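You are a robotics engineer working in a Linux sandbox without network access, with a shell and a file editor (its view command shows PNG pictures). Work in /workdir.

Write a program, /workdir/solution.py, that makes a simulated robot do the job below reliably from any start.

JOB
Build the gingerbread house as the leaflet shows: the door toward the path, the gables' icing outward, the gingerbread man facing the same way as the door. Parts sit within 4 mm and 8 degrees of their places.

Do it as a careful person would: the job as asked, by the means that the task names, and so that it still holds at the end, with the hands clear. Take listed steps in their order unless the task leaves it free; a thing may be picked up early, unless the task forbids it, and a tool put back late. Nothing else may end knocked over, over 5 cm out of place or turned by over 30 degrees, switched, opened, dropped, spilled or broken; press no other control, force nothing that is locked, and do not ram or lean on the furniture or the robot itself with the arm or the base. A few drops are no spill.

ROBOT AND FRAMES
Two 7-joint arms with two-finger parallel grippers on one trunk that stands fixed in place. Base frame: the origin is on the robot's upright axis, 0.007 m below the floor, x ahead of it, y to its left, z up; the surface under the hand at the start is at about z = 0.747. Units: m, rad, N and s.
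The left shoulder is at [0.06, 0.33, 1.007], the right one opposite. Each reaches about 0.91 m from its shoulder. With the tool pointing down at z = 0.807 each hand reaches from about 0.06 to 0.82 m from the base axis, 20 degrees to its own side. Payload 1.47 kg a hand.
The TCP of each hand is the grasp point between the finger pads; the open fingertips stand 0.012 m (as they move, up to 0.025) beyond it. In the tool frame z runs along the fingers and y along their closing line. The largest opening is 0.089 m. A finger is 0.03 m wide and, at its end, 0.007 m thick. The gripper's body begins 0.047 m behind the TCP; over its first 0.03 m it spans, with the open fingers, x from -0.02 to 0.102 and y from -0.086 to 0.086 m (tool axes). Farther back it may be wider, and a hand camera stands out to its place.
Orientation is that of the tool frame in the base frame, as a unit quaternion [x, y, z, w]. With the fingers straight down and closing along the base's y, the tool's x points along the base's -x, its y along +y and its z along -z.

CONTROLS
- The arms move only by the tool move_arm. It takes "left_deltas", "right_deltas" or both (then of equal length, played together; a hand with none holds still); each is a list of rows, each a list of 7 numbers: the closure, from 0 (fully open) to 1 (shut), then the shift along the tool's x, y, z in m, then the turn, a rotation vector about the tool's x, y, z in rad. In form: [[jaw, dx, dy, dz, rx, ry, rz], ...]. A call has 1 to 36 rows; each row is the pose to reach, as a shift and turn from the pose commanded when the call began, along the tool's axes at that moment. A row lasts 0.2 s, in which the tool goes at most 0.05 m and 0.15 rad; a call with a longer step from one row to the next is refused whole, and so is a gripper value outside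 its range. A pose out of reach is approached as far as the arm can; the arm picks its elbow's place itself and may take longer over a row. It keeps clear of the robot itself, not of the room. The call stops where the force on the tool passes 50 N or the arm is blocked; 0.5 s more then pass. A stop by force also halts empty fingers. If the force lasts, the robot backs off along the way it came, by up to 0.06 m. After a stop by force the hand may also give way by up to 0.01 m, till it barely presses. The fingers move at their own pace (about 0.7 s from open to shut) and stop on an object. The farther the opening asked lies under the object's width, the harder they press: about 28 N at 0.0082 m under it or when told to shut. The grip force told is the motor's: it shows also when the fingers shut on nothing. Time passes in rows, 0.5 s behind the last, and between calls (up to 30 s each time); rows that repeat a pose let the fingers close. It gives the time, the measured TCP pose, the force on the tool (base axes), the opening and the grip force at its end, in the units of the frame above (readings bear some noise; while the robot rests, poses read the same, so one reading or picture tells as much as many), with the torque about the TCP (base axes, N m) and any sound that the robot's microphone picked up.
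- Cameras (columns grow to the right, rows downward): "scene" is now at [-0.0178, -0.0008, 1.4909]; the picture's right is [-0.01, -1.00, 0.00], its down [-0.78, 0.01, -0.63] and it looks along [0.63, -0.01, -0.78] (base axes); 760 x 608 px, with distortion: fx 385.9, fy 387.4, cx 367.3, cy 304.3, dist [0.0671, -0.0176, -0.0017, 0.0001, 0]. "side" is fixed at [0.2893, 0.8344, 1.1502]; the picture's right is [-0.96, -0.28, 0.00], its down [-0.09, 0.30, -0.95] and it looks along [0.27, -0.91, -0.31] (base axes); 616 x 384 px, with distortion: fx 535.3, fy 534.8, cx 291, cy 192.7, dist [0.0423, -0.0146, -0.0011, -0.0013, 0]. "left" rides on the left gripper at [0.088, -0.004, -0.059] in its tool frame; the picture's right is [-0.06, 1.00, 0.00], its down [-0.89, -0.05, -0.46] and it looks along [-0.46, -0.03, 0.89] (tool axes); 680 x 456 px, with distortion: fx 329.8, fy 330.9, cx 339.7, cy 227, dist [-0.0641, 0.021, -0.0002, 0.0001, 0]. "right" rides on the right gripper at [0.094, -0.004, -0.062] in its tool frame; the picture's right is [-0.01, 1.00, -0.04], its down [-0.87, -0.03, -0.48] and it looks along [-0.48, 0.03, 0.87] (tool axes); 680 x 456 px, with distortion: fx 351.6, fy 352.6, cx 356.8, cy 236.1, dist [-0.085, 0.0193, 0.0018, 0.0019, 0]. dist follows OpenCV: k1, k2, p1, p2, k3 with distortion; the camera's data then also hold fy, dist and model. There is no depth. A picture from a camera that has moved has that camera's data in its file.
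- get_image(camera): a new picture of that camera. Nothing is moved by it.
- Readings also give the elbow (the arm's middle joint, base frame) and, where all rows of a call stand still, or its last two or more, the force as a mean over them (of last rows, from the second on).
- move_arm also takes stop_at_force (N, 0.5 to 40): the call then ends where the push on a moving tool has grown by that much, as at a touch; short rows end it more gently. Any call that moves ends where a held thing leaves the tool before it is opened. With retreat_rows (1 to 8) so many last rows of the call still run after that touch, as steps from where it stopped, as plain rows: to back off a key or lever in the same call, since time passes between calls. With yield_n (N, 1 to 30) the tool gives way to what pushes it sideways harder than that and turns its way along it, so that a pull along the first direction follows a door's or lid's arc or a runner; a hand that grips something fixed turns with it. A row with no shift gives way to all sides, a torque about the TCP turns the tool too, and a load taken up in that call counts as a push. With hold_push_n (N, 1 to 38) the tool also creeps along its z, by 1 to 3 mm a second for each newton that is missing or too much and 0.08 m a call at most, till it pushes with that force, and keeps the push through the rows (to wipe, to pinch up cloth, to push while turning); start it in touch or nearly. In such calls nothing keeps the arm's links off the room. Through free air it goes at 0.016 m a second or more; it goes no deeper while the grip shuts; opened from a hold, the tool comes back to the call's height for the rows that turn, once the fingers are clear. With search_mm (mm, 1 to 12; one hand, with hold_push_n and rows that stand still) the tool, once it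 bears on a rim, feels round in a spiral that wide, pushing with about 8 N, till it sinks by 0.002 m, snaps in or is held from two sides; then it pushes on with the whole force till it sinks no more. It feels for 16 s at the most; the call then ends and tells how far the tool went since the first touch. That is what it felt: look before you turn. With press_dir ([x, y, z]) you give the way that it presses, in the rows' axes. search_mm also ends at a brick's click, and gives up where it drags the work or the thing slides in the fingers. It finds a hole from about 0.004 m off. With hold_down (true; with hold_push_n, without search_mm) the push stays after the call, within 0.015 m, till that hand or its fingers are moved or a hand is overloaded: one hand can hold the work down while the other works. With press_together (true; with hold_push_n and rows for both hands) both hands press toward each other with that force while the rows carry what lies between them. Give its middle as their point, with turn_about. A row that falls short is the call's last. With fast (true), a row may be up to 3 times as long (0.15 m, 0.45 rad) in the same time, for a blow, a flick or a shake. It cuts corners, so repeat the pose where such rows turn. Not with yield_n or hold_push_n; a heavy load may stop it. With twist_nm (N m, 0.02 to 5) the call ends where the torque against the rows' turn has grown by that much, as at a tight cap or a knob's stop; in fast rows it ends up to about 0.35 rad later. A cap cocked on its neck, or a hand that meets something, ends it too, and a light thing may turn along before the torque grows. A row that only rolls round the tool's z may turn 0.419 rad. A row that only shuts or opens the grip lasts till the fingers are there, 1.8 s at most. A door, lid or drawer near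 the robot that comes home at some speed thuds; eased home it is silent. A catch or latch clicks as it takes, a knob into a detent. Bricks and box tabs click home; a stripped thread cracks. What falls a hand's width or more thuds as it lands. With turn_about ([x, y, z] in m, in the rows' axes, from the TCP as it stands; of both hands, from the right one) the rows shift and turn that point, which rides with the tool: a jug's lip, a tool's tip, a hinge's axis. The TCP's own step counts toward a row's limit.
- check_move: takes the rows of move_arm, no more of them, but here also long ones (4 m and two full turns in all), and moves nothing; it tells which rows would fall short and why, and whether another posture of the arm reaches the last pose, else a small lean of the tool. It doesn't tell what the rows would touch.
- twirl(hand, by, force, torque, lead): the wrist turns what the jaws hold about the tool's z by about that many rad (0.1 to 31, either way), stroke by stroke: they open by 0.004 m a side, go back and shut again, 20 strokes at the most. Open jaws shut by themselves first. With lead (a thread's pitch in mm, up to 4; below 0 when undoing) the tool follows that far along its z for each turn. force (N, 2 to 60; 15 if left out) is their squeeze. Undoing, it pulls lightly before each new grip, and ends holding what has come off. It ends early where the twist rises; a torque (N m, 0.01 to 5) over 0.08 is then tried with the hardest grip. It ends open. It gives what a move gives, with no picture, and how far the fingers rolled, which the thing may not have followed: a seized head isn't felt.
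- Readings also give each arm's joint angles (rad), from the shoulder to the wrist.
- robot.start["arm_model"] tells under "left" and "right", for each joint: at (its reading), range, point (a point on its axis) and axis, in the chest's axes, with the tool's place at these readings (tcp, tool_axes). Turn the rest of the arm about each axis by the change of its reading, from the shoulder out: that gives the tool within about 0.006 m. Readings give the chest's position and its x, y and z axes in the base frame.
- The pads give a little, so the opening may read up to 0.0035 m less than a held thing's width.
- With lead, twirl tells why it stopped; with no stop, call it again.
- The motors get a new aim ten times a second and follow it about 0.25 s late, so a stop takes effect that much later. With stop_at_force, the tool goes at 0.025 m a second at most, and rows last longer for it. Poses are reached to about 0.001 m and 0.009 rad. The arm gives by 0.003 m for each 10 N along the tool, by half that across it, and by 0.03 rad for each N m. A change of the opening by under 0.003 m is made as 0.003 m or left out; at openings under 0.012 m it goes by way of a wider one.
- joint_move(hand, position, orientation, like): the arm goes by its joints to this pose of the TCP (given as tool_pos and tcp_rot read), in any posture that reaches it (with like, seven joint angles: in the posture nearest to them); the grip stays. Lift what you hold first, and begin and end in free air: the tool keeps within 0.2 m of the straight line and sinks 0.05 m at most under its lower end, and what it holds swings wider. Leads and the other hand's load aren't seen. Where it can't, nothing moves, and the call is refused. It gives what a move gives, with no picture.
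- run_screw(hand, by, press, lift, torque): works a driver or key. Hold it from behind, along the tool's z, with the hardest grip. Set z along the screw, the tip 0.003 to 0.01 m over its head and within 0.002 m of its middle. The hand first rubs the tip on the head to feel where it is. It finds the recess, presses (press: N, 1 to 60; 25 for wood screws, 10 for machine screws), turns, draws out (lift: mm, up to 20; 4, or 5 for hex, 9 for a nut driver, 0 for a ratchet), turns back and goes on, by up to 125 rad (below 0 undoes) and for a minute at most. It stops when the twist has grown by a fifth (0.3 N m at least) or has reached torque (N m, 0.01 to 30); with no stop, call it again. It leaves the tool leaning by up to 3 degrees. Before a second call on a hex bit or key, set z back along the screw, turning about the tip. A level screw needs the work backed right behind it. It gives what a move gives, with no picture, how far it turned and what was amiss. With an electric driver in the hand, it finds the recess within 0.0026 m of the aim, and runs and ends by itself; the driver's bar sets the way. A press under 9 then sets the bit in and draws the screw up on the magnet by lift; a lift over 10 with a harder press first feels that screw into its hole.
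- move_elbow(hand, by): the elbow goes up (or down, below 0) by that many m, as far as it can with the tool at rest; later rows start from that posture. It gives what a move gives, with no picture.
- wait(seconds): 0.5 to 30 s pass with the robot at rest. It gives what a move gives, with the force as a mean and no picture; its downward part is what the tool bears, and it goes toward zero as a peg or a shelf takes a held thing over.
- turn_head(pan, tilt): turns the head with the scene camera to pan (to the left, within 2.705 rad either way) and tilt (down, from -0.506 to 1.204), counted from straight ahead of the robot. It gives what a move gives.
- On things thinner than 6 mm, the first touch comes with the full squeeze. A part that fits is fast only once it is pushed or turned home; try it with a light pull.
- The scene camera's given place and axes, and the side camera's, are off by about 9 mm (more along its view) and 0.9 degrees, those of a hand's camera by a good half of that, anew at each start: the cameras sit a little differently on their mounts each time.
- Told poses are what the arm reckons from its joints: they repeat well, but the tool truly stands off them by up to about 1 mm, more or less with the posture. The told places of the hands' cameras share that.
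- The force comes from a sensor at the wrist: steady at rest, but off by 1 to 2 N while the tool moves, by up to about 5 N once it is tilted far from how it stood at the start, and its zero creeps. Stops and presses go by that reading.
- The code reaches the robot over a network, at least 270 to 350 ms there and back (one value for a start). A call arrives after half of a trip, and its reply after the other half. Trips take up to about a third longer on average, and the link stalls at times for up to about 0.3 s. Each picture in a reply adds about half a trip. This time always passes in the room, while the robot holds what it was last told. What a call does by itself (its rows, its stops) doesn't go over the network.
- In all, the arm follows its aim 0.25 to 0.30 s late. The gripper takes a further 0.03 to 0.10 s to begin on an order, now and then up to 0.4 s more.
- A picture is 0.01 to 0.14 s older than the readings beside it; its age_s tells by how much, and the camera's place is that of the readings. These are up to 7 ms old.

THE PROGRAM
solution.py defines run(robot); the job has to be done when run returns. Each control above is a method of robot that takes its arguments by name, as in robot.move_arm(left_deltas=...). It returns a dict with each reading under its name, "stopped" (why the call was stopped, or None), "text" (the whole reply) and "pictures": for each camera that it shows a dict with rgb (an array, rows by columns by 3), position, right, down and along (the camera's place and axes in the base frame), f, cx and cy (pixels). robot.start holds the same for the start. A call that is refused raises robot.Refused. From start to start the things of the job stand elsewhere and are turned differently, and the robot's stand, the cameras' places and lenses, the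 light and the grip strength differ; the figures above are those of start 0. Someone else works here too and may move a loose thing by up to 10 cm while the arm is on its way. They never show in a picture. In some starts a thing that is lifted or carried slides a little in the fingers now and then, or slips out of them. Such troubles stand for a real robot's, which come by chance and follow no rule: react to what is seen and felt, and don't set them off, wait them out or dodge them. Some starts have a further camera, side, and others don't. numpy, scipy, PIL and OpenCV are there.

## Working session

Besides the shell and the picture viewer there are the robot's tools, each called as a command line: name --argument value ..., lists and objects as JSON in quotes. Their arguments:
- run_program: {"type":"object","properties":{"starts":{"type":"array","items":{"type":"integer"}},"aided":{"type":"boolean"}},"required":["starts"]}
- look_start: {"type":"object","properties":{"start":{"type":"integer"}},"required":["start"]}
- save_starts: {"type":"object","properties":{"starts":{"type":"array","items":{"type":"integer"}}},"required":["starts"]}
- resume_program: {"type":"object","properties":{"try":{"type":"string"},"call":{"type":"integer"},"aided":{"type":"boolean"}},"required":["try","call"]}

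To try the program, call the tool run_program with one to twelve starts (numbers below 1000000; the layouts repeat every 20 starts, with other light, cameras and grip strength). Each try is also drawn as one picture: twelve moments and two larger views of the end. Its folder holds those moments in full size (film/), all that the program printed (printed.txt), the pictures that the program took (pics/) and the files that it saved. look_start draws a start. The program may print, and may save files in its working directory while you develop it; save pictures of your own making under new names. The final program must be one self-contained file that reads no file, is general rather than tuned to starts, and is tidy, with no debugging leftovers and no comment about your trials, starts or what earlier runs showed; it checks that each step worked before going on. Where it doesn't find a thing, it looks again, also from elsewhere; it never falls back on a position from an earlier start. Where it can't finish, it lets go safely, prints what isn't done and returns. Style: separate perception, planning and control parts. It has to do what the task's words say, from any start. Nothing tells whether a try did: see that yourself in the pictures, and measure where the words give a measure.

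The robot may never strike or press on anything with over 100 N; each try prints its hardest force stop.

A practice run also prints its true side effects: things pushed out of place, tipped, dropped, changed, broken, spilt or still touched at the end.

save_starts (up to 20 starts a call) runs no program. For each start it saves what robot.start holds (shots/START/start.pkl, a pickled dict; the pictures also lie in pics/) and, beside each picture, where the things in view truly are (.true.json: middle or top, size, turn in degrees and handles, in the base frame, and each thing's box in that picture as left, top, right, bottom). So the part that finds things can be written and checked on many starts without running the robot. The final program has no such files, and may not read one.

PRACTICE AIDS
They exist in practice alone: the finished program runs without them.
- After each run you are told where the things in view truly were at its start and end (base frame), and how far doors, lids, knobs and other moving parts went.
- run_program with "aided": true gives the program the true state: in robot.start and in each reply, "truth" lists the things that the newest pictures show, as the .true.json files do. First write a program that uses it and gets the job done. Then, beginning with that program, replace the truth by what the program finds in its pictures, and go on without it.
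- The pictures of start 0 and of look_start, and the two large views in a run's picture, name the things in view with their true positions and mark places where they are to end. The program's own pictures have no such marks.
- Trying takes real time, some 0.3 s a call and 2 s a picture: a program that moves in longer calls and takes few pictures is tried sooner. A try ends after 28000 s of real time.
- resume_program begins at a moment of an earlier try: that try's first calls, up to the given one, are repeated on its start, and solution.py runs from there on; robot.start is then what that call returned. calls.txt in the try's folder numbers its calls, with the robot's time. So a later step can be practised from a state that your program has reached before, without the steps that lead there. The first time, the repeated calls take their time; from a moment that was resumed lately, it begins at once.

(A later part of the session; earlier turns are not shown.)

```bash
cd /workdir && cat src/00_geometry.py src/10_models.py src/15_scene.py
```

```text
"""Builds the gingerbread house as its leaflet shows.

Models describe the things and the gripper. Perception fits those models to the edges in the
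pictures. Planning picks viewpoints, grips and paths. Control moves the arms. The job ties them
together and checks each step. Poses are 4 x 4 matrices; lengths are in m, named angles in degrees.
"""
import heapq
import itertools
from contextlib import suppress
from dataclasses import dataclass, field, replace
from functools import cache, cached_property

import cv2
import numpy as np
from scipy.spatial.transform import Rotation

# ======================================================================================
# Geometry
# ======================================================================================

IDENTITY = np.eye(4)
UP = np.array([0.0, 0.0, 1.0])


def pose(rotation=np.eye(3), position=(0, 0, 0)):
    matrix = np.eye(4)
    matrix[:3, :3], matrix[:3, 3] = rotation, position
    return matrix


def shift(x=0.0, y=0.0, z=0.0):
    return pose(position=(x, y, z))


def turn(axis, degrees):
    return pose(Rotation.from_euler(axis, degrees, degrees=True).as_matrix())


def screw(step):
    """The pose given by a shift and a rotation vector."""
    return pose(Rotation.from_rotvec(step[3:]).as_matrix(), step[:3])


def about(point, motion):
    """The motion with its turn centred on the point."""
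    return pose(position=point) @ motion @ pose(position=-np.asarray(point))


def inverse(matrix):
    return pose(matrix[:3, :3].T, -matrix[:3, :3].T @ matrix[:3, 3])


def carried(matrix, points):
    return np.asarray(points) @ matrix[:3, :3].T + matrix[:3, 3]


def length(vectors):
    return np.linalg.norm(vectors, axis=-1)


def unit(vectors):
    return vectors / np.maximum(length(vectors), 1e-12)[..., None]


def dot(a, b):
    return (a * b).sum(-1)


def angle_between(a, b):
    """The angle, in degrees, of the turn from one pose to another."""
    return np.degrees(np.arccos(np.clip(((a[:3, :3] * b[:3, :3]).sum() - 1) / 2, -1, 1)))


def heading(degrees):
    return np.array([np.cos(np.radians(degrees)), np.sin(np.radians(degrees)), 0.0])


def bearing(vector):
    return np.degrees(np.arctan2(vector[1], vector[0]))


def rectangle(half_x, half_y, x=0.0, y=0.0):
    return np.array([(-1, -1), (1, -1), (1, 1), (-1, 1)]) * (half_x, half_y) + (x, y)


def arc(radius, x=0.0, y=0.0, first=0.0, last=342.0, count=20):
    angles = np.radians(np.linspace(first, last, count))
    return radius * np.c_[np.cos(angles), np.sin(angles)] + (x, y)


def mirrored(right_half):
    """A counterclockwise outline from its right half, listed from the bottom up."""
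    right = [tuple(corner) for corner in right_half]
    return np.array(right + [(-x, y) for x, y in right[::-1] if x > 1e-6])


def beads(start, end, spacing):
    """Evenly spaced points along a line."""
    count = max(1, int(round(length(end - start) / spacing)))
    return start + (np.arange(count)[:, None] + 0.5) / count * (end - start)


def trapezoids(outline):
    """Cuts a polygon into trapezoids with level tops and bottoms."""
    levels = np.unique(outline[:, 1].round(5))
    sides = list(zip(outline, np.roll(outline, -1, 0)))
    for low, high in zip(levels, levels[1:]):
        middle = (low + high) / 2
        cuts = [[a[0] + (b[0] - a[0]) * (y - a[1]) / (b[1] - a[1]) for y in (low, high)]
                for a, b in sides if (a[1] - middle) * (b[1] - middle) < 0]
        cuts.sort(key=sum)
        for left, right in zip(cuts[::2], cuts[1::2]):
            yield np.array([(left[0], low), (right[0], low), (right[1], high), (left[1], high)])


# ======================================================================================
# Models
# ======================================================================================

SPACING = 0.004
THICKNESS = 0.008
UPRIGHT = turn("x", 90)  # lays a plate's drawing into its x-z plane, the iced face toward -y
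PITCH = 35.0
RIDGE_Y, RIDGE_Z = 0.030, 0.105
SLAB, BOARD = 0.010, 0.009


@dataclass
class Pinch:
    """A way to hold a part: the pads close along the frame's y and cover one of the areas of the outline (x, z)."""
    frame: np.ndarray
    width: float
    outline: np.ndarray
    areas: tuple
    offsets: tuple
    angles: range = range(0, 360, 15)
    play: float = 0.006
    penalty: float = 0.0


class Shape:
    """A rigid thing with its origin under its middle."""

    def __init__(self, name, clarity=0.55):
        self.name = name
        self.clarity = clarity  # the share of its edges that pictures can be expected to show
        self.edges = np.zeros((0, 4, 3))  # point, direction, and the normals of the two faces
        self.solids = np.zeros((0, 6, 4))  # convex pieces, as planes
        self.skin = np.zeros((0, 3))
        self.icing = np.zeros((0, 3, 3))  # point, direction, normal
        self.paint = {}  # colour -> points and normals
        self.same = [IDENTITY]  # turns that change nothing
        self.alike = [IDENTITY]  # turns that change only the decoration
        self.stands = [(0, 0, -1)]  # sides it can be set down on
        self.lies = []  # other sides it can rest on
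        self.pinches = []

    def line(self, start, end, normal, other):
        points = beads(start, end, SPACING)
        rest = np.broadcast_to([unit(end - start), normal, other], (len(points), 3, 3))
        self.edges = np.concatenate([self.edges, np.concatenate([points[:, None], rest], 1)])

    def loop(self, outline, level, frame=IDENTITY, facing=1, walls=1):
        """The edges round a level face; walls is 1 round a block, -1 round a hole, 0 round a print."""
        corners = carried(frame, np.c_[outline, np.full(len(outline), level)])
        axis = frame[:3, 2]
        for start, end in zip(corners, np.roll(corners, -1, 0)):
            wall = walls * np.cross(unit(end - start), axis) if walls else facing * axis
            self.line(start, end, facing * axis, wall)

    def prism(self, outline, low, high, frame=IDENTITY, colour=None, edges=True):
        lower, upper = (carried(frame, np.c_[outline, np.full(len(outline), h)]) for h in (low, high))
        axis = frame[:3, 2]
        sides = np.cross(unit(np.roll(lower, -1, 0) - lower), axis)
        if edges:
            self.loop(outline, low, frame, -1)
            self.loop(outline, high, frame)
            for k in range(len(outline)):
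                self.line(lower[k], upper[k], sides[k - 1], sides[k])
        for piece in trapezoids(outline):
            corners = carried(frame, np.c_[piece, np.full(4, low)])
            normals = np.cross(unit(np.roll(corners, -1, 0) - corners), axis)
            normals[0], normals[2] = -frame[:3, 1], frame[:3, 1]
            planes = np.r_[np.c_[normals, dot(normals, corners)],
                           [[*-axis, -axis @ lower[0]], [*axis, axis @ upper[0]]]]
            self.solids = np.concatenate([self.solids, planes[None]])
        inside = filling(outline)
        faces = [(carried(frame, np.c_[inside, np.full(len(inside), h)]), s * axis)
                 for h, s in ((low, -1), (high, 1))]
        rim = [lower, upper]
        for k in range(len(outline)):
            foot = beads(lower[k], lower[(k + 1) % len(outline)], SPACING)
            wall = foot[:, None] + beads(low * axis, high * axis, SPACING) - low * axis
            faces.append((wall.reshape(-1, 3), sides[k]))
            rim += [foot, foot + (high - low) * axis]
        self.skin = np.concatenate([self.skin, *rim, *(points for points, _ in faces)])
        for points, normal in faces if colour else ():
            self.coat(colour, points, normal)

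    def coat(self, colour, points, normal):
        patch = np.stack([points, np.broadcast_to(normal, points.shape)], 1)
        self.paint[colour] = np.concatenate([self.paint.get(colour, np.zeros((0, 2, 3))), patch])

    def pipe(self, drawing, level, frame):
        """A line of white icing."""
        corners = carried(frame, np.c_[drawing, np.full(len(drawing), level)])
        for start, end in zip(corners, corners[1:]):
            points = beads(start, end, 0.003)
            rest = np.broadcast_to([unit(end - start), frame[:3, 2]], (len(points), 2, 3))
            self.icing = np.concatenate([self.icing, np.concatenate([points[:, None], rest], 1)])

    @cached_property
    def middle(self):
        return (self.skin.min(0) + self.skin.max(0)) / 2

    @cached_property
    def corners(self):
        return np.array(list(itertools.product(*zip(self.skin.min(0), self.skin.max(0)))))

    @cached_property
    def twins(self):
        """All turns that keep the form."""
        return [a @ b for a in self.same for b in self.alike]

    @cached_property
    def radius(self):
        return length(self.skin - self.middle).max()


def filling(outline, spacing=SPACING):
    """Points spread over the inside of a polygon."""
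    low, high = outline.min(0), outline.max(0)
    axes = [beads(low[k:k + 1], high[k:k + 1], spacing)[:, 0] for k in (0, 1)]
    contour = (outline * 1000).astype(np.float32)
    return np.array([p for p in itertools.product(*axes)
                     if cv2.pointPolygonTest(contour, (p[0] * 1000, p[1] * 1000), True) > 0.2])


def plate(name, outline, clarity, colour="baked"):
    shape = Shape(name, clarity)
    shape.prism(outline, -THICKNESS / 2, THICKNESS / 2, UPRIGHT, colour)
    shape.pinches.append(Pinch(IDENTITY, THICKNESS, outline, (5.5e-4, 3.3e-4), (0, -0.008, 0.008, -0.018, 0.018)))
    return shape


def edge_pinch(frame, width, low, high, offsets=(0, -0.007, 0.007, -0.011, 0.011, -0.015, 0.015), **options):
    """Holding a plate by two of its edges, which run from low to high along the frame's z."""
    outline = rectangle(THICKNESS / 2, (high - low) / 2, 0, (high + low) / 2)
    return Pinch(frame, width, outline, (0.006 * min(high - low, 0.03), 3.3e-5), offsets, penalty=1.0, **options)


FACE = THICKNESS / 2 + 0.0005
FLAT = [(0, 1, 0), (0, -1, 0)]


def gable(name):
    shape = plate(name, mirrored([(0.0505, 0), (0.0505, 0.056), (0.0593, 0.050), (0.070, 0.0645),
                                  (0.0642, 0.0683), (0.0595, 0.0633), (0, RIDGE_Z)]), 0.55)
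    shape.pipe(np.array([(-0.047, 0.064), (0, 0.0975), (0.047, 0.064)]), FACE, UPRIGHT)
    if name == "door gable":
        shape.pipe(arc(0.0083, 0, 0.077, 0, 360, 15), FACE, UPRIGHT)
        shape.pipe(np.r_[[(0.014, 0.02)], arc(0.014, 0, 0.042, 0, 180, 10), [(-0.014, 0.02)]], FACE, UPRIGHT)
    else:
        shape.pipe(arc(0.019, 0, 0.054, 0, 360, 31), FACE, UPRIGHT)
        shape.pipe(np.array([(-0.017, 0.054), (0.017, 0.054)]), FACE, UPRIGHT)
        shape.pipe(np.array([(0, 0.037), (0, 0.071)]), FACE, UPRIGHT)
    shape.alike = [IDENTITY, turn("z", 180)]
    shape.stands += [(-0.957, 0, -0.289), (0.957, 0, -0.289)]
    shape.lies = FLAT
    for flip in shape.alike:  # too wide for the jaws, but for the wedge of foot and slope
        frame = flip @ shift(x=0.15) @ turn("y", PITCH / 2) @ turn("x", 90) @ turn("y", 90)
        shape.pinches.append(edge_pinch(frame, 0.08, -0.126, -0.096, (0,), angles=range(90, 360, 180), play=0.0045))
    return shape


def side_wall():
    shape = plate("side wall", rectangle(0.044, 0.034, 0, 0.034), 0.62)
    for frame, x in itertools.product((UPRIGHT, turn("z", 180) @ UPRIGHT), (-0.0205, 0.0205)):
        for bar in (-1, 0, 1):
            shape.pipe(np.array([(x + bar * 0.0115, 0.024), (x + bar * 0.0115, 0.051)]), FACE, frame)
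            shape.pipe(np.array([(x - 0.0115, 0.0375 + bar * 0.0135), (x + 0.0115, 0.0375 + bar * 0.0135)]),
                       FACE, frame)
    shape.same = [IDENTITY, turn("z", 180)]
    shape.alike = [IDENTITY, about((0, 0, 0.034), turn("x", 180))]
    shape.stands += [(1, 0, 0), (-1, 0, 0)]
    shape.lies = [*FLAT, (0, 0, 1)]
    shape.pinches.append(edge_pinch(shift(z=0.034) @ turn("x", 90) @ turn("y", 90), 0.068, -0.044, 0.044))
    return shape


def man():
    half = [(0.015, 0), (0.0145, 0.010), (0.0105, 0.035), (0.021, 0.036), (0.024, 0.041), (0.021, 0.046),
            (0.008, 0.048), *arc(0.0105, 0, 0.0575, -45, 90, 8)]
    shape = plate("gingerbread man", mirrored(half), 0.48)
    shape.pipe(arc(0.007, 0, 0.058, 215, 325, 6), FACE, UPRIGHT)
    for side in (-1, 1):
        shape.pipe(np.array([(side * 0.018, 0.036), (side * 0.018, 0.044)]), FACE, UPRIGHT)
        shape.pipe(np.array([(side * 0.0035, 0.0605), (side * 0.0045, 0.0605)]), FACE, UPRIGHT)
    shape.alike = [IDENTITY, turn("z", 180)]
    shape.lies = FLAT
    shape.pinches.append(edge_pinch(turn("z", 90), 0.048, 0.037, 0.045))
    return shape


def tree():
    shape = plate("tree", mirrored([(0.0145, 0), (0.0145, 0.018), (0.027, 0.018), (0.013, 0.037), (0.020, 0.037),
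                                    (0.008, 0.055), (0.013, 0.055), (0, 0.074)]), 0.38, "green")
    shape.same = [IDENTITY, turn("z", 180)]
    shape.lies = FLAT
    shape.pinches.append(edge_pinch(turn("z", 90), 0.040, 0.033, 0.041))
    return shape


def roof_panel():
    shape = Shape("roof panel")
    shape.prism(rectangle(0.0355, 0.062), 0, THICKNESS, colour="baked")
    shape.prism(arc(0.0095), THICKNESS, 0.023, colour="red")
    shape.prism(arc(0.0062), 0.026, 0.027, colour="red")
    shape.same = [IDENTITY, turn("z", 180)]
    shape.stands += [(0, 1, 0), (0, -1, 0)]
    shape.lies = [(1, 0, 0), (0, 0, 1), (0.545, 0, 0.838), (0, 0.322, 0.947)]
    gumdrop = rectangle(0.003, 0.0075, 0, 0.0155)
    shape.pinches = [Pinch(turn("z", yaw), 0.019, gumdrop, (7.5e-5, 5.5e-5), (0, -0.006, 0.006, -0.012, 0.012),
                           range(120, 241, 15), penalty=0.2 * bool(yaw % 90)) for yaw in range(0, 180, 30)]
    shape.pinches.append(edge_pinch(shift(z=THICKNESS / 2) @ turn("z", 90) @ turn("y", 90), 0.071, -0.062, 0.062))
    return shape


def chimney():
    shape = Shape("chimney", 0.58)
    side = np.array([(-0.016, 0), (0, 0.0112), (0.016, 0), (0.016, 0.039), (-0.016, 0.039)])
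    shape.prism(side, -0.013, 0.013, UPRIGHT, "baked")
    shape.prism(rectangle(0.0165, 0.0135), 0.039, 0.041, colour="white")
    shape.same = [IDENTITY, turn("z", 180)]
    shape.stands += [(1, 0, 0), (-1, 0, 0), *FLAT]
    shape.lies = [(0, 0, 1)]
    shape.pinches = [Pinch(turn("z", yaw), width, rectangle(half, 0.0145, 0, 0.0265), (4.5e-4, 2.5e-4),
                           (0, -0.005, 0.005), play=0.008)
                     for yaw, width, half in ((0, 0.0265, 0.016), (90, 0.0325, 0.013))]
    return shape


def stick():
    shape = Shape("peppermint stick", 0.48)
    shape.prism(arc(0.006), 0, 0.055)
    for level, normal in ((0, -UP), (0.055, UP)):
        shape.coat("white", np.c_[arc(0.003), np.full(20, level)], normal)
    for level in np.arange(0.0075, 0.05, 0.01):
        shape.coat("red", np.c_[arc(0.006), np.full(20, level)], np.c_[arc(1), np.zeros(20)])
    for level in np.arange(1, 11) * 0.005:
        ring = np.c_[arc(0.006, count=10, last=324), np.full(10, level)]
        for start, end in zip(ring, np.roll(ring, -1, 0)):
            outward = np.cross(unit(end - start), UP)
            shape.line(start, end, outward, outward)
    flips = (IDENTITY, about((0, 0, 0.0275), turn("y", 180)))
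    shape.same = [flip @ turn("z", yaw) for flip in flips for yaw in range(0, 360, 30)]
    shape.lies = [(1, 0, 0)]
    shape.pinches = [Pinch(IDENTITY, 0.012, rectangle(0.002, 0.0275, 0, 0.0275), (8.5e-5, 3e-5),
                           (0, -0.006, 0.006, -0.012, 0.012), range(90, 181, 15))]
    return shape


def house_base():
    shape = Shape("house base")
    shape.prism(rectangle(0.125, 0.100), -SLAB, 0, colour="white", edges=False)
    shape.loop(rectangle(0.1239, 0.099), -0.0004, walls=0)
    shape.prism(rectangle(0.057, 0.059, 0, RIDGE_Y), 0, 0.0106, edges=False)
    shape.loop(rectangle(0.0411, 0.0433, 0, RIDGE_Y), 0.0106)
    shape.loop(rectangle(0.0518, 0.0541, 0, RIDGE_Y), 0.012, walls=-1)
    for y, colour in ((-0.044, "red"), (-0.064, "green"), (-0.084, "red")):
        shape.loop(arc(0.0085, 0, y), 0, walls=0)
        shape.coat(colour, np.c_[arc(0.004, 0, y), np.zeros(20)], UP)
    for side, colour in ((-1, "green"), (1, "baked")):
        shape.prism(rectangle(0.0208, 0.0106, side * 0.092, -0.030), 0, 0.010, colour=colour)
        shape.prism(arc(0.0104, side * 0.036, -0.072), 0, 0.0128)
        shape.loop(arc(0.0064, side * 0.036, -0.072), 0.0128, walls=-1)
    return shape


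def rack_board():
    shape = Shape("rack board", 0.45)
    shape.prism(rectangle(0.075, 0.135), -BOARD, -0.0007, colour="grey")
    for half, x, y in ((0.0206, -0.042, -0.115), (0.0206, 0.042, -0.115), (0.051, 0, -0.062), (0.051, 0, -0.008),
                       (0.0575, 0, 0.050), (0.0575, 0, 0.115)):
        shape.prism(rectangle(half, 0.0104, x, y), 0, 0.0102)
    return shape


def roof_board():
    shape = Shape("roof board")
    shape.prism(rectangle(0.095, 0.145), -BOARD, -0.0007, colour="grey")
    for y in (0.0, 0.075):
        shape.prism(arc(0.0107, 0.062, y), 0, 0.0135)
        shape.loop(arc(0.0068, 0.062, y), 0.0135, walls=-1)
    return shape


def leaflet():
    shape = Shape("leaflet")
    shape.prism(rectangle(0.21, 0.1485, 0, 0.1485), -0.003, 0, shift(0, -0.097, 0.005) @ turn("x", 60), "white")
    return shape


def fingertip(opening):
    """How far the fingertips stand beyond the TCP: the fingers swing on links."""
    return np.sqrt(0.055 ** 2 - (opening / 2 - 0.009) ** 2) - 0.0302


@cache
def gripper_boxes(opening):
    """The gripper and wrist as boxes (low corner, high corner) in the tool frame; the fingers come first."""
    gap, tip = opening / 2, fingertip(opening)
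    boxes = []
    for inner, outer, back, front in ((0, 0.007, 0.020, 0), (0, 0.013, 0.038, 0.020), (0.001, 0.025, 0.050, 0.038),
                                      (0.001, 0.036, 0.070, 0.050)):
        boxes += [((-0.015, gap + inner, tip - back), (0.015, gap + outer, tip - front)),
                  ((-0.015, -gap - outer, tip - back), (0.015, -gap - inner, tip - front))]
    wide = max(0.062, gap + 0.042)
    boxes += [((-0.022, -wide, -0.10), (0.022, wide, -0.047)), ((0, -0.028, -0.11), (0.110, 0.028, -0.047)),
              ((-0.045, -0.055, -0.29), (0.045, 0.055, -0.09))]
    return np.array(boxes)


@cache
def gripper(opening, whole):
    """The gripper, or just the fingers, which its own camera sees."""
    shape = Shape("gripper")
    for low, high in gripper_boxes(opening)[:None if whole else -3]:
        shape.prism(rectangle(*(high - low)[:2] / 2, *(high + low)[:2] / 2), low[2], high[2], edges=False)
    return shape


BASE, RACK_BOARD, ROOF_BOARD, LEAFLET = house_base(), rack_board(), roof_board(), leaflet()
GABLES = DOOR_GABLE, WINDOW_GABLE = gable("door gable"), gable("window gable")
SIDE_WALL, ROOF_PANEL, CHIMNEY, MAN, TREE, STICK = side_wall(), roof_panel(), chimney(), man(), tree(), stick()


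def roof_place(yaw):
    return shift(0, RIDGE_Y, RIDGE_Z) @ turn("z", yaw) @ turn("y", PITCH) @ shift(x=0.0363)


# The leaflet's steps, with the places in the frame of the base, whose path runs toward -y.
STEPS = [
    (DOOR_GABLE, shift(0, RIDGE_Y - 0.049)),
    (WINDOW_GABLE, shift(0, RIDGE_Y + 0.049) @ turn("z", 180)),
    (SIDE_WALL, shift(0.047, RIDGE_Y) @ turn("z", 90)),
    (SIDE_WALL, shift(-0.047, RIDGE_Y) @ turn("z", 90)),
    (ROOF_PANEL, roof_place(180)),
    (ROOF_PANEL, roof_place(0)),
    (CHIMNEY, shift(0, RIDGE_Y, 0.1036)),
    (MAN, shift(0.092, -0.030)),
    (TREE, shift(-0.092, -0.030)),
    (STICK, shift(-0.036, -0.072)),
    (STICK, shift(0.036, -0.072)),
]


@dataclass(eq=False)
class Thing:
    shape: Shape
    pose: np.ndarray
    score: float = 0.0

    @property
    def middle(self):
        return carried(self.pose, self.shape.middle)

    @property
    def points(self):
        return carried(self.pose, self.shape.skin)

    def fills(self, shape, place):
        """Whether it is such a part and sits in that place, with a margin to the job's 4 mm and 8 degrees."""
        if self.shape is not shape or length(self.middle - carried(place, shape.middle)) > 0.0033:
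            return False
        if shape is STICK:
            return abs(dot(self.pose[:3, 2], place[:3, 2])) > np.cos(np.radians(6.5))
        return min(angle_between(self.pose, place @ same) for same in shape.same) < 6.5

    def holds(self, points, depth=0.0):
        """Which of the points lie inside it, at least so deep."""
        local = carried(inverse(self.pose), points)
        near = length(local - self.shape.middle) < self.shape.radius - min(depth, 0)
        heights = local[near] @ self.shape.solids[..., :3].transpose(1, 2, 0) - self.shape.solids[..., 3].T[:, None]
        near[near] = (heights < -depth).all(0).any(1)
        return near


@dataclass
class Scene:
    """What is known of the table."""
    table: float
    fixtures: list = field(default_factory=list)
    parts: list = field(default_factory=list)
    visitors: list = field(default_factory=list)  # a hand that waits over the table, and what it holds
    unseen: float = 0.12  # how high things may stand that have not been found

    def fixture(self, shape):
        return next((thing for thing in self.fixtures if thing.shape is shape), None)

    def house(self):
        """For each of the leaflet's steps, the part that is in its place, or None."""
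        base = self.fixture(BASE)
        return [next((part for part in self.parts if part.fills(shape, base.pose @ place)), None)
                for shape, place in STEPS]

    def missing(self):
        shapes = [shape for shape, _ in STEPS]
        for part in self.parts:
            shapes.remove(part.shape)
        return shapes

    def things(self, without=()):
        return [thing for thing in self.fixtures + self.parts + self.visitors if thing not in without]

    def points(self, without=()):
        return np.concatenate([np.zeros((0, 3))] + [thing.points for thing in self.things(without)])

    def ground(self, points):
        """The height of the table, board or base slab under the points."""
        height = np.full(np.shape(points)[:-1], self.table)
        for thing in self.fixtures:
            if thing.shape is not LEAFLET:
                local = carried(inverse(thing.pose), points)
                inside = (np.abs(local[..., :2]) < thing.shape.skin[:, :2].max(0)).all(-1)
                height = np.where(inside, np.maximum(height, thing.pose[2, 3]), height)
        return height
```

```bash
cd /workdir && cat src/20_perception.py
```

```text
# ======================================================================================
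# Perception
# ======================================================================================

FAINT = 0.035  # the relative change of brightness per pixel that counts as half an edge
LIKELY = 0.62


@dataclass
class Camera:
    """A camera stands at its told place times the correction; white is how it shows white things."""
    correction: np.ndarray = field(default_factory=IDENTITY.copy)
    white: np.ndarray = None


def camera_pose(picture):
    axes = np.array([picture["right"], picture["down"], picture["along"]]).T
    return pose(Rotation.from_matrix(axes).as_matrix(), picture["position"])


class View:
    """A picture without distortion, with its edges; its own hand, and a visitor, may show in it."""

    def __init__(self, picture, camera, hand=None):
        self.told, self.camera, self.hand, self.visitor = camera_pose(picture), camera, hand, None
        self.lens = np.array([[picture["f"], 0, picture["cx"]],
                              [0, picture.get("fy", picture["f"]), picture["cy"]], [0, 0, 1]])
        self.size = picture["rgb"].shape[1::-1]
        distortion = np.array(picture.get("dist", np.zeros(5)), float)
        maps = cv2.initUndistortRectifyMap(self.lens, distortion, None, self.lens, self.size, cv2.CV_32FC1)
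        self.rgb = cv2.remap(picture["rgb"], *maps, cv2.INTER_CUBIC, borderMode=cv2.BORDER_REPLICATE)
        smooth = cv2.GaussianBlur(self.rgb.astype(np.float32), (0, 0), 0.8)
        x, y = cv2.Scharr(smooth, -1, 1, 0, scale=1 / 32), cv2.Scharr(smooth, -1, 0, 1, scale=1 / 32)
        self.slopes = np.dstack([(x * x).mean(2), (x * y).mean(2), (y * y).mean(2), smooth.mean(2) + 20])
        if camera.white is None:
            dimmest = smooth.min(2) * (smooth.max(2) < 250)
            camera.white = np.median(smooth[dimmest >= np.percentile(dimmest, 98)], axis=0)

    @property
    def pose(self):
        return self.told @ self.camera.correction

    def project(self, points):
        local = carried(inverse(self.pose), points) @ self.lens.T
        return local[..., :2] / np.maximum(local[..., 2:], 1e-3)

    def frames(self, points, border=4):
        pixels = self.project(points)
        return ((pixels > border) & (pixels < np.array(self.size) - 1 - border)).all(-1)

    def sees(self, points, things):
        seen = self.frames(points)
        for thing in filter(None, [*things, self.hand, self.visitor]):
            seen[seen] = ~hides(thing, points[seen], self.pose[:3, 3])
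        return seen

    def across(self, points, directions, steps):
        """Pixels at the steps across lines through the points, and the lines' normals in the picture."""
        pixels = self.project(points)
        normals = unit(self.project(points + 1e-4 * directions) - pixels)[:, ::-1] * (-1, 1)
        return pixels[:, None] + np.asarray(steps)[..., None] * normals[:, None], normals


def sample(image, pixels):
    if not pixels.size:
        return np.zeros(pixels.shape[:-1] + image.shape[2:])
    values = cv2.remap(image, pixels.reshape(len(pixels), -1, 2).astype(np.float32), None, cv2.INTER_LINEAR,
                       borderMode=cv2.BORDER_REPLICATE)
    return values.reshape(pixels.shape[:-1] + image.shape[2:])


def hides(thing, points, eye):
    """Which of the points the thing hides from the eye."""
    back = inverse(thing.pose)
    starts = carried(back, points)
    ways = unit(carried(back, eye) - starts)
    offsets = thing.shape.middle - starts
    near = length(offsets - ways * np.maximum(dot(offsets, ways), 0)[:, None]) < thing.shape.radius
    if near.any():
        normals = thing.shape.solids[..., :3].transpose(1, 2, 0)
        rates = ways[near] @ normals + 1e-9
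        crossings = (thing.shape.solids[..., 3].T[:, None] - 1e-4 - starts[near] @ normals) / rates
        enters = np.where(rates < 0, crossings, 0.002).max(0)
        near[near] = (np.maximum(enters, 0.002) < np.where(rates > 0, crossings, 9).min(0)).any(1)
    return near


def edge_weights(shape, rays):
    """How plainly each edge shows along the rays: outlines most, creases and prints less."""
    _, directions, first, second = shape.edges.transpose(1, 0, 2)
    a, b, bend = dot(rays, first) > 0, dot(rays, second) > 0, dot(first, second)
    inner = 0.6 * (bend < 0.5) + 0.8 * (bend > 0.9999)
    return ((a ^ b) + (a & b) * inner) * (1 - dot(rays, directions) ** 2)


def shown_edges(thing, view, others):
    """The thing's edge points that the view should show, and how much each counts."""
    points = thing.shape.edges[:, 0]
    weights = edge_weights(thing.shape, unit(carried(inverse(thing.pose), view.pose[:3, 3]) - points))
    index = np.flatnonzero(weights > 0.1)
    index = index[view.sees(carried(thing.pose, points[index]), [thing, *others])]
    return index, weights[index]


def nearest_edges(view, points, directions, reach):
    """For lines through the points: the way to the best edge within reach (pixels), and its quality."""
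    steps = np.arange(-np.ceil(reach) - 1, np.ceil(reach) + 1.1)
    pixels, normals = view.across(points, directions, steps)
    xx, xy, yy, brightness = sample(view.slopes, pixels).transpose(2, 0, 1)
    a, b = normals[:, :1], normals[:, 1:]
    energy = np.maximum(a * a * xx + 2 * a * b * xy + b * b * yy, 1e-6)
    quality = (energy / (energy + (FAINT * brightness) ** 2) * (energy / (xx + yy + 1e-6)) ** 4)[:, 1:-1]
    slope = np.sqrt(energy)
    before, here, after = slope[:, :-2], slope[:, 1:-1], slope[:, 2:]
    quality *= (here > before) & (here >= after)
    offsets = steps[1:-1] + 0.5 * (after - before) / np.maximum(2 * here - before - after, 1e-6)
    best = np.arange(len(points)), (quality / (1 + (offsets / (0.6 * reach)) ** 2)).argmax(1)
    return np.clip(offsets[best], -9 * reach, 9 * reach), quality[best], normals


def edge_terms(thing, view, index, weights, reach):
    """One view's misfits (pixels) and weights, the edge points, and how a shift of each changes its misfit."""
    points = carried(thing.pose, thing.shape.edges[index, 0])
    misfits, quality, normals = nearest_edges(view, points, thing.shape.edges[index, 1] @ thing.pose[:3, :3].T, reach)
    local = carried(inverse(view.pose), points)
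    pulls = normals * view.lens.diagonal()[:2]
    pulls = np.c_[pulls, -dot(pulls, local[:, :2]) / local[:, 2]] / local[:, 2:]
    trust = weights * quality / (1 + (misfits / (0.35 * reach)) ** 2) ** 2
    return misfits, trust, points, pulls @ view.pose[:3, :3].T


def difference(a, b, centre):
    """The shift of the centre and the rotation vector that take pose b to pose a."""
    motion = a @ inverse(b)
    return np.r_[carried(motion, centre) - centre, Rotation.from_matrix(motion[:3, :3]).as_rotvec()]


def freedom(shifts, turns, axes=np.eye(3)):
    """The stiffness of a belief in a pose, from its spreads (m, degrees) along the axes."""
    frame = np.kron(np.eye(2), axes)
    return frame @ np.diag(np.r_[np.broadcast_to(shifts, 3), np.radians(np.broadcast_to(turns, 3))] ** -2) @ frame.T


LOOSE = freedom(0.01, 10)
STANDING = freedom((0.002, 0.002, 0.0002), (0.02, 0.02, 1))
LEVEL = freedom((0.02, 0.02, 0.0005), (0.02, 0.02, 10))


def fitted(thing, views, others=(), belief=LOOSE, reaches=(5, 3, 2)):
    """The thing moved onto the edges in the views."""
    new, centre = Thing(thing.shape, thing.pose), thing.middle
    for reach in reaches:
        shown = [(view, *shown_edges(new, view, others)) for view in views]
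        for _ in range(3):
            stiffness, pull = belief.copy(), belief @ difference(thing.pose, new.pose, centre)
            for view, index, weights in shown:
                misfits, trust, points, pulls = edge_terms(new, view, index, weights, reach)
                rows = np.c_[pulls, np.cross(points - centre, pulls)]
                stiffness += (rows.T * trust) @ rows / reach
                pull += (rows.T * trust) @ misfits / reach
            new.pose = about(centre, screw(np.linalg.solve(stiffness, pull))) @ new.pose
    new.score = support(new, views, others)
    return new


def edge_support(thing, views, others=()):
    """The share of the thing's edges that the views bear out; low, too, if they show little of it."""
    found, expected = 0.0, 3.0
    for view in views:
        index, weights = shown_edges(thing, view, others)
        found += edge_terms(thing, view, index, weights, 4.0)[1].sum()
        expected += weights.sum()
    return found / expected


def calibrate(base, views, others=(), reaches=(40, 30, 22, 16, 11, 7, 5, 3, 2)):
    """Moves the base and corrects the cameras until all views agree on its edges."""
    cameras = list({id(view.camera): view.camera for view in views}.values())
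    slots = {id(camera): slice(6 + 6 * k, 12 + 6 * k) for k, camera in enumerate(cameras)}
    mounting = freedom(0.003, 0.3)
    for reach in reaches:
        shown = [(view, *shown_edges(base, view, others)) for view in views]
        for _ in range(3):
            stiffness, pull = np.zeros((6 + 6 * len(cameras),) * 2), np.zeros(6 + 6 * len(cameras))
            stiffness[:6, :6] = freedom(0.05, (0.001, 0.001, 20))
            for camera in cameras:
                slot = slots[id(camera)]
                stiffness[slot, slot] = mounting
                pull[slot] = mounting @ difference(IDENTITY, camera.correction, camera.correction[:3, 3])
            for view, index, weights in shown:
                misfits, trust, points, pulls = edge_terms(base, view, index, weights, reach)
                rows = np.zeros((len(points), len(pull)))
                rows[:, :6] = np.c_[pulls, np.cross(points - base.middle, pulls)]
                local = pulls @ view.pose[:3, :3]
                rows[:, slots[id(view.camera)]] = -np.c_[local, np.cross(carried(inverse(view.pose), points), local)]
                stiffness += (rows.T * trust) @ rows / reach
                pull += (rows.T * trust) @ misfits / reach
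            step = np.linalg.solve(stiffness, pull)
            base.pose = about(base.middle, screw(step[:6])) @ base.pose
            for camera in cameras:
                camera.correction = camera.correction @ screw(step[slots[id(camera)]])
    base.score = support(base, views, others)


COLOURS = ("baked", "white", "grey", "red", "green")


def ramp(values, low, high):
    return np.clip((values - low) / (high - low), 0, 1)


def colour_shares(rgb, white):
    """How well colours match each of COLOURS, from 0 to 1."""
    red, green, blue = np.moveaxis(np.log(rgb / white + 0.03), -1, 0)
    warmth, yellowness = red - green, green - blue
    neutral = ramp(np.hypot(warmth + 0.01, 0.7 * yellowness), 0.2, 0.08)
    return np.stack([ramp(warmth, 0.15, 0.32) * ramp(warmth, 1.0, 0.75), neutral * ramp(green, -1.0, -0.6),
                     neutral * ramp(green, -0.35, -0.6) * ramp(green, -2.2, -1.7), ramp(warmth, 0.45, 0.75),
                     ramp(warmth, -0.06, -0.2)], -1)


def facing_points(thing, view, others, points, normals, least):
    """Which points of the thing's faces the view shows at least so squarely."""
    points = carried(thing.pose, points)
    shown = dot(normals @ thing.pose[:3, :3].T, unit(view.pose[:3, 3] - points)) > least
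    shown[shown] = view.sees(points[shown], [thing, *others])
    return shown


def paint_support(thing, views, others=()):
    """How well the thing's colours are borne out, from 0 to 1."""
    shares = []
    for colour, patch in thing.shape.paint.items():
        patch = patch[::1 + len(patch) // 150]
        found = [[0.5]]
        for view in views:
            points = carried(thing.pose, patch[facing_points(thing, view, others, patch[:, 0], patch[:, 1], 0.25), 0])
            rgb = sample(view.rgb, view.project(points))
            found.append(colour_shares(rgb, view.camera.white)[:, COLOURS.index(colour)])
        shares.append(np.concatenate(found).mean())
    return np.mean(shares)


def support(thing, views, others=()):
    """About 1 where the views show the thing just so, and under LIKELY where they do not."""
    painted = ramp(paint_support(thing, views, others), 0.1, 0.6)
    return edge_support(thing, views, others) / thing.shape.clarity * (0.4 + 0.6 * painted)


def icing_evidence(thing, views, others=()):
    """Above 0 for each bit of the thing's icing that shows as a pale line, below 0 where none shows."""
    evidence = 0.0
    for view in views:
        icing = thing.shape.icing
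        icing = icing[facing_points(thing, view, others, icing[:, 0], icing[:, 2], 0.22)]
        points = carried(thing.pose, icing[:, 0])
        steps = np.arange(-5, 6) * 0.0007 * view.lens[0, 0] / length(points - view.pose[:3, 3])[:, None]
        pixels, _ = view.across(points, icing[:, 1] @ thing.pose[:3, :3].T, steps)
        pale = np.log(sample(view.rgb, pixels)[..., 1:].mean(-1) + 8)
        ridge = (pale[:, 3:-3] - np.maximum(pale[:, :-6], pale[:, 6:])).max(1)
        squareness = dot(icing[:, 2] @ thing.pose[:3, :3].T, unit(view.pose[:3, 3] - points))
        evidence += ((2 * ramp(ridge, 0.05, 0.25) - 0.8) * squareness).sum()
    return evidence


class Volume:
    """What the views say of each cell in a box: edges, by their direction, and colours."""
    PAIRS = np.triu_indices(3)

    def __init__(self, views, low, high, cell, known=()):
        self.views, self.low, self.cell = views, np.asarray(low), cell
        self.size = np.ceil((high - self.low) / cell).astype(int) + 1
        x, y = np.indices(self.size[:2]) * cell + self.low[:2, None, None]
        self.places = np.c_[x.ravel(), y.ravel()]
        totals = np.zeros((self.size[2], *self.size[:2], 12), np.float32)
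        for view in views:
            spread = cell * view.lens[0, 0] / length(view.pose[:3, 3] - (high + self.low) / 2)
            layers = self.layers(view, spread, known)
            for k, total in enumerate(totals):
                plane = np.array([[0, cell, low[0]], [cell, 0, low[1]], [0, 0, low[2] + k * cell], [0, 0, 1]])
                mapping = view.lens @ inverse(view.pose)[:3] @ plane
                ahead = mapping[2, 0] * np.arange(self.size[1]) + mapping[2, 1] * np.arange(self.size[0])[:, None]
                total += cv2.warpPerspective(layers, mapping, total.shape[1::-1], flags=cv2.WARP_INVERSE_MAP) \
                    * (ahead + mapping[2, 2] > 0.03)[..., None]
        means = totals[..., :-1] / (totals[..., -1:] + 0.5)
        self.values = np.ascontiguousarray(means.reshape(len(totals), -1, 11).transpose(0, 2, 1))

    def layers(self, view, spread, known):
        """For each pixel: a quadratic form that is large for directions along its edge, the colours, and 1."""
        xx, xy, yy, brightness = np.moveaxis(view.slopes, -1, 0)
        energy = np.hypot(xx - yy, 2 * xy) + 1e-6
        cosine, sine = (yy - xx) / energy, -2 * xy / energy
        rows, columns = np.indices(energy.shape, np.float32)
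        angle = np.arctan2(-sine, -cosine) / 2
        crest = np.all([energy >= cv2.remap(energy, columns + s * np.cos(angle), rows + s * np.sin(angle),
                                            cv2.INTER_LINEAR) for s in (-1, 1)], 0)
        explained = np.zeros(energy.shape, np.uint8)
        for thing in known:
            edges = thing.shape.edges[shown_edges(thing, view, [other for other in known if other is not thing])[0]]
            ends = carried(thing.pose, edges[:, :1] + edges[:, 1:2] * np.array([[-0.5], [0.5]]) * SPACING)
            cv2.polylines(explained, np.rint(view.project(ends)).astype(np.int32), False, 1, 2)
        strength = crest * np.float32((1, 0.2))[explained] * energy / (energy + (1.5 * FAINT * brightness) ** 2)
        spread = max(0.75 * spread, 1.2)
        cosine, sine = (cv2.GaussianBlur(strength * part, (0, 0), spread) * 2.5 * spread for part in (cosine, sine))
        excess = np.maximum(np.hypot(cosine, sine), 1)
        right, down, along = view.pose[:3, :3].T.astype(np.float32)
        u = right - along * ((columns - view.lens[0, 2]) / view.lens[0, 0]).astype(np.float32)[..., None]
        v = down - along * ((rows - view.lens[1, 2]) / view.lens[1, 1]).astype(np.float32)[..., None]
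        form = [(cosine * (u[..., i] * u[..., j] - v[..., i] * v[..., j])
                 + sine * (u[..., i] * v[..., j] + v[..., i] * u[..., j])) * (1 + (i != j)) / excess
                / (dot(u, u) + dot(v, v)) * 2 for i, j in zip(*self.PAIRS)]
        shares = colour_shares(cv2.blur(view.rgb, (3, 3)).astype(np.float32), view.camera.white)
        layers = np.dstack([*form, shares, np.ones_like(energy)]).astype(np.float32)
        if view.hand:
            for side in (-1, 1):
                finger = view.hand.points[side * view.hand.shape.skin[:, 1] > 0]
                outline = cv2.convexHull(np.clip(view.project(finger), -5000, 5000).astype(np.int32))
                layers[cv2.fillConvexPoly(np.zeros(energy.shape, np.uint8), outline, 1) > 0] = 0
        return layers

    def scores(self, shape, attitude):
        """How well the shape fits at each place, when turned and raised by the attitude."""
        centre = self.low + self.cell * self.size * (0.5, 0.5, 0)
        rays = unit(np.array([view.pose[:3, 3] for view in self.views]) - centre) @ attitude[:3, :3]
        weights = edge_weights(shape, rays[:, None]).sum(0)
        edges = shape.edges[drawn(weights, 90)]
        directions = edges[:, 1] @ attitude[:3, :3].T
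        terms = [(edges[:, 0], slice(0, 6), directions[:, self.PAIRS[0]] * directions[:, self.PAIRS[1]] / len(edges))]
        for colour, patch in shape.paint.items():
            points = patch[drawn(np.maximum(patch[:, 1] @ rays.T, 0).sum(1) + 1e-6, 16), 0]
            layer = 6 + COLOURS.index(colour)
            terms.append((points, slice(layer, layer + 1), np.full((16, 1), 0.25 / 16 / len(shape.paint))))
        count = len(self.places)
        total = np.zeros(count, np.float32)
        for points, layers, factors in terms:
            cells = np.rint((carried(attitude, points) - self.low * UP) / self.cell).astype(int)
            for (i, j, k), factor in zip(cells.tolist(), factors.astype(np.float32)):
                offset = i * self.size[1] + j
                first, last = max(0, -offset), min(count, count - offset)
                if 0 <= k < self.size[2] and first < last:
                    total[first:last] += factor.dot(self.values[k, layers, first + offset:last + offset])
        return total

    def candidates(self, shape, attitudes, count):
        """The best distinct poses of the shape among the attitudes."""
        peaks = []
        for attitude in attitudes:
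            scores = self.scores(shape, attitude)
            grid = scores.reshape(self.size[:2])
            index = np.flatnonzero(grid == cv2.dilate(grid, np.ones((5, 5), np.uint8)))
            peaks += [Thing(shape, shift(*self.places[k]) @ attitude, scores[k])
                      for k in index[np.argsort(-scores[index])[:6]]]
        kept = []
        for peak in sorted(peaks, key=lambda thing: -thing.score)[:40 * count]:
            if len(kept) < count and all(apart(peak, other) > 2.8 * self.cell for other in kept):
                kept.append(peak)
        return kept


def drawn(weights, count):
    """Indices spread evenly over the weights."""
    return np.searchsorted(np.cumsum(weights), (np.arange(count) + 0.5) / count * weights.sum())


def apart(a, b):
    """About how far two placings of a shape are apart, not counting turns that keep its form."""
    changes = inverse(a.pose) @ b.pose @ np.array(a.shape.twins) - IDENTITY
    return length(a.shape.corners @ changes[:, :3, :3].transpose(0, 2, 1) + changes[:, None, :3, 3]).max(1).min()


def resting(shape, down):
    """The shape's pose when it rests with that side down and its middle over the origin."""
    tipped = pose(Rotation.align_vectors([-UP], [down])[0].as_matrix())
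    middle = carried(tipped, shape.middle)
    return shift(-middle[0], -middle[1], -carried(tipped, shape.skin)[:, 2].min()) @ tipped


def attitudes(shape, downs, levels, cell):
    """The shape with those sides down on those levels, at all headings that look different."""
    for down in downs:
        rest = resting(shape, down)
        step = np.degrees(1.8 * cell / length(carried(rest, shape.skin)[:, :2]).max())
        span = 360 / sum(length(change[:3, :3] @ down - down) < 1e-3 for change in shape.twins)
        for yaw, level in itertools.product(np.linspace(0, span, int(span / step) + 2)[:-1], levels):
            yield shift(z=level) @ turn("z", yaw) @ rest


def undersides(shape, least, most, spacing):
    """Sides that may point down: those it rests on, or those tipped by least to most degrees from these."""
    rests = unit(np.array(shape.stands + shape.lies, float))
    count = int(4 * np.pi / np.radians(spacing) ** 2)
    heights, angles = 1 - (2 * np.arange(count) + 1) / count, np.arange(count) * np.pi * (3 - np.sqrt(5))
    sphere = np.c_[np.sqrt(1 - heights ** 2)[:, None] * np.c_[np.cos(angles), np.sin(angles)], heights]
    changes = np.array(shape.twins)[:, :3, :3]
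    kept = []
    for down in np.concatenate([rests, sphere]):
        twins = changes @ down
        tipped = np.degrees(np.arccos(np.clip((twins @ rests.T).max(), -1, 1)))
        if least <= tipped <= most and all((twins @ other).max() < np.cos(np.radians(0.7 * spacing)) for other in kept):
            kept.append(down)
    return kept


def clash(a, b):
    """Whether two things would have to share their room."""
    return max(a.holds(b.points, -0.001).mean(), b.holds(a.points, -0.001).mean()) > 0.12


def possible(thing, scene):
    """Whether the thing could rest so: on something, not in it, and not a mere picture on the leaflet."""
    points, leaflet = thing.points, scene.fixture(LEAFLET)
    height = (points[:, 2] - scene.ground(points)).min()
    borne = height < 0.004 or any(other.holds(points, -0.004).any() for other in scene.things())
    printed = leaflet is not None and leaflet.holds(points, -0.03).mean() > 0.6
    return height > -0.005 and borne and not printed and not any(clash(thing, other) for other in scene.parts)


# The stages of a search: the cell's size, and how far a part is tipped from a side it rests on (None: upright).
STAGES = ((0.0025, None), (0.0025, (0, 1)), (0.0035, (5, 22)), (0.004, (22, 90)))


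def find_parts(scene, views, corners, cell, tipped):
    """Adds those of the missing parts to the scene that the views show between the corners (x, y)."""
    missing, found = scene.missing(), []
    wanted = [DOOR_GABLE if shape in GABLES else shape for shape in missing]
    volume = Volume(views, np.r_[corners.min(0), scene.table], np.r_[corners.max(0), scene.table + 0.135], cell,
                    scene.things())
    guesses = []
    for shape in dict.fromkeys(wanted):
        downs = undersides(shape, *tipped, np.clip(np.degrees(2.5 * cell / shape.radius), 8, 14)) if tipped else [-UP]
        guesses += volume.candidates(shape, attitudes(shape, downs, (scene.table, scene.table + BOARD), cell), 16)
    guesses = [fitted(guess, views, scene.things(), reaches=(8, 5, 3)) for guess in guesses]
    while True:
        fuller = replace(scene, parts=scene.parts + found)
        guesses = [guess for guess in guesses
                   if guess.shape in wanted and guess.score > 0.6 * LIKELY and possible(guess, fuller)]
        for guess in guesses:
            guess.score = support(guess, views, fuller.things())
        best = max(guesses, key=lambda guess: guess.score, default=None)
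        if best is None or best.score < LIKELY:
            break
        found.append(best)
        wanted.remove(best.shape)
    found = [fitted(thing, views, fuller.things(without=[thing]), reaches=(3, 2)) for thing in found]
    scene.parts += decorated(found, missing, views, scene.things())


def find_fixture(shape, view, table, known):
    """The base, a board or the leaflet in the head's picture, or None."""
    cell = 0.008 if shape is LEAFLET else 0.005
    top = table + shape.skin[:, 2].max() + 0.015
    volume = Volume([view], np.array([0.15, -0.7, table - 0.005]), np.array([1.15, 0.7, top]), cell, known)
    guesses = volume.candidates(shape, attitudes(shape, [-UP], [table], cell), 16)
    guesses += [Thing(shape, guess.pose @ turn("z", 180)) for guess in guesses]
    if shape is LEAFLET:  # it faces the robot, and its print has frames that look like its edges
        guesses = [Thing(shape, guess.pose @ shift(y=y)) for guess in guesses for y in (0, -0.025)
                   if dot(guess.pose[:3, 1], guess.middle) > 0]
    belief = freedom((0.02, 0.02, 0.003), (0.1, 0.1, 10))
    best = max((fitted(guess, [view], known, belief) for guess in guesses), key=lambda thing: thing.score)
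    return best if best.score > 0.7 * LIKELY else None


def decorations(thing, shape, views, others):
    """The ways in which a thing may be that shape, the likeliest first, with the evidence as their scores."""
    ways = [Thing(shape, thing.pose @ change) for change in shape.alike]
    for way in ways:
        way.score = icing_evidence(way, views, others)
    return sorted(ways, key=lambda way: -way.score)


def decorated(things, wanted, views, known):
    """The things, turned as their icing shows; gables have one form, so they share out the wanted names."""
    def likeliest(thing, shape):
        return decorations(thing, shape, views, [other for other in known + things if other is not thing])[0]

    gables = [thing for thing in things if thing.shape in GABLES]
    namings = itertools.permutations([shape for shape in wanted if shape in GABLES], len(gables))
    gables = max((list(map(likeliest, gables, names)) for names in namings),
                 key=lambda named: sum(thing.score for thing in named))
    return gables + [likeliest(thing, thing.shape) if len(thing.shape.icing) else thing
                     for thing in things if thing.shape not in GABLES]


def calibrated(rough, views):
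    """The base, found from a rough pose while the cameras are corrected, or None."""
    for yaw, x, y in [(0, 0, 0), (180, 0, 0), *((0, *0.02 * heading(side)[:2]) for side in range(0, 360, 60))]:
        for view in views:
            view.camera.correction = IDENTITY
        base = Thing(BASE, shift(x, y) @ rough.pose @ turn("z", yaw))
        calibrate(base, views)
        if edge_support(base, views) > 0.49:
            return base
    return None


def refitted_board(board, views, others, table):
    start = shift(z=table + BOARD - board.pose[2, 3]) @ board.pose
    guesses = [Thing(board.shape, start @ turn("z", yaw) @ shift(y=y)) for yaw in (0, 180) for y in (0, -0.02, 0.02)]
    return max((fitted(guess, views, others, LEVEL, (24, 16, 10, 6, 3)) for guess in guesses),
               key=lambda thing: thing.score)


def visible_share(thing, views, others):
    """How much of the thing's edges the views should show; about 0.4 for each free view."""
    return sum(shown_edges(thing, view, others)[1].sum() for view in views) / len(thing.shape.edges)


def refitted(thing, views, others):
    """A thing that should be about where it was."""
    near = fitted(thing, views, others, freedom((0.001, 0.001, 0.0005), (0.7, 0.7, 1.5)), (4, 3, 2))
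    far = fitted(thing, views, others, freedom(0.004, 5), (14, 9, 5, 3, 2))
    return far if far.score > near.score + 0.12 else near


def anchor(view, base, others):
    """Shifts a view's camera so that it agrees on the base."""
    found = fitted(base, [view], others, freedom(0.001, (0.02, 0.02, 0.3)), (4, 3, 2))
    view.told = base.pose @ inverse(found.pose) @ view.told


def fitted_in_hand(thing, tool, views, others):
    """The held part, which may have slid or turned between the pads."""
    kept = fitted(thing, views, others, freedom(0.0005, (0.5, 0.5, 1), tool[:3, :3]), (4, 3, 2))
    if len(views) == 1 and thing.shape.skin[:, 1].max() < THICKNESS:  # seen edge-on, a slide hardly shows
        return kept
    belief = freedom((0.003, 0.0005, 0.003), (0.5, 4, 2), tool[:3, :3])
    slides = [tool @ shift(x, 0, z) @ turn("y", angle) @ inverse(tool)
              for x, z, angle in itertools.product((-0.003, 0, 0.003), (0, 0.004), (-4, 0, 4))]
    slid = max((fitted(Thing(thing.shape, slide @ thing.pose), views, others, belief, (7, 4, 2)) for slide in slides),
               key=lambda guess: guess.score)
    return slid if slid.score > kept.score + 0.06 else kept
```

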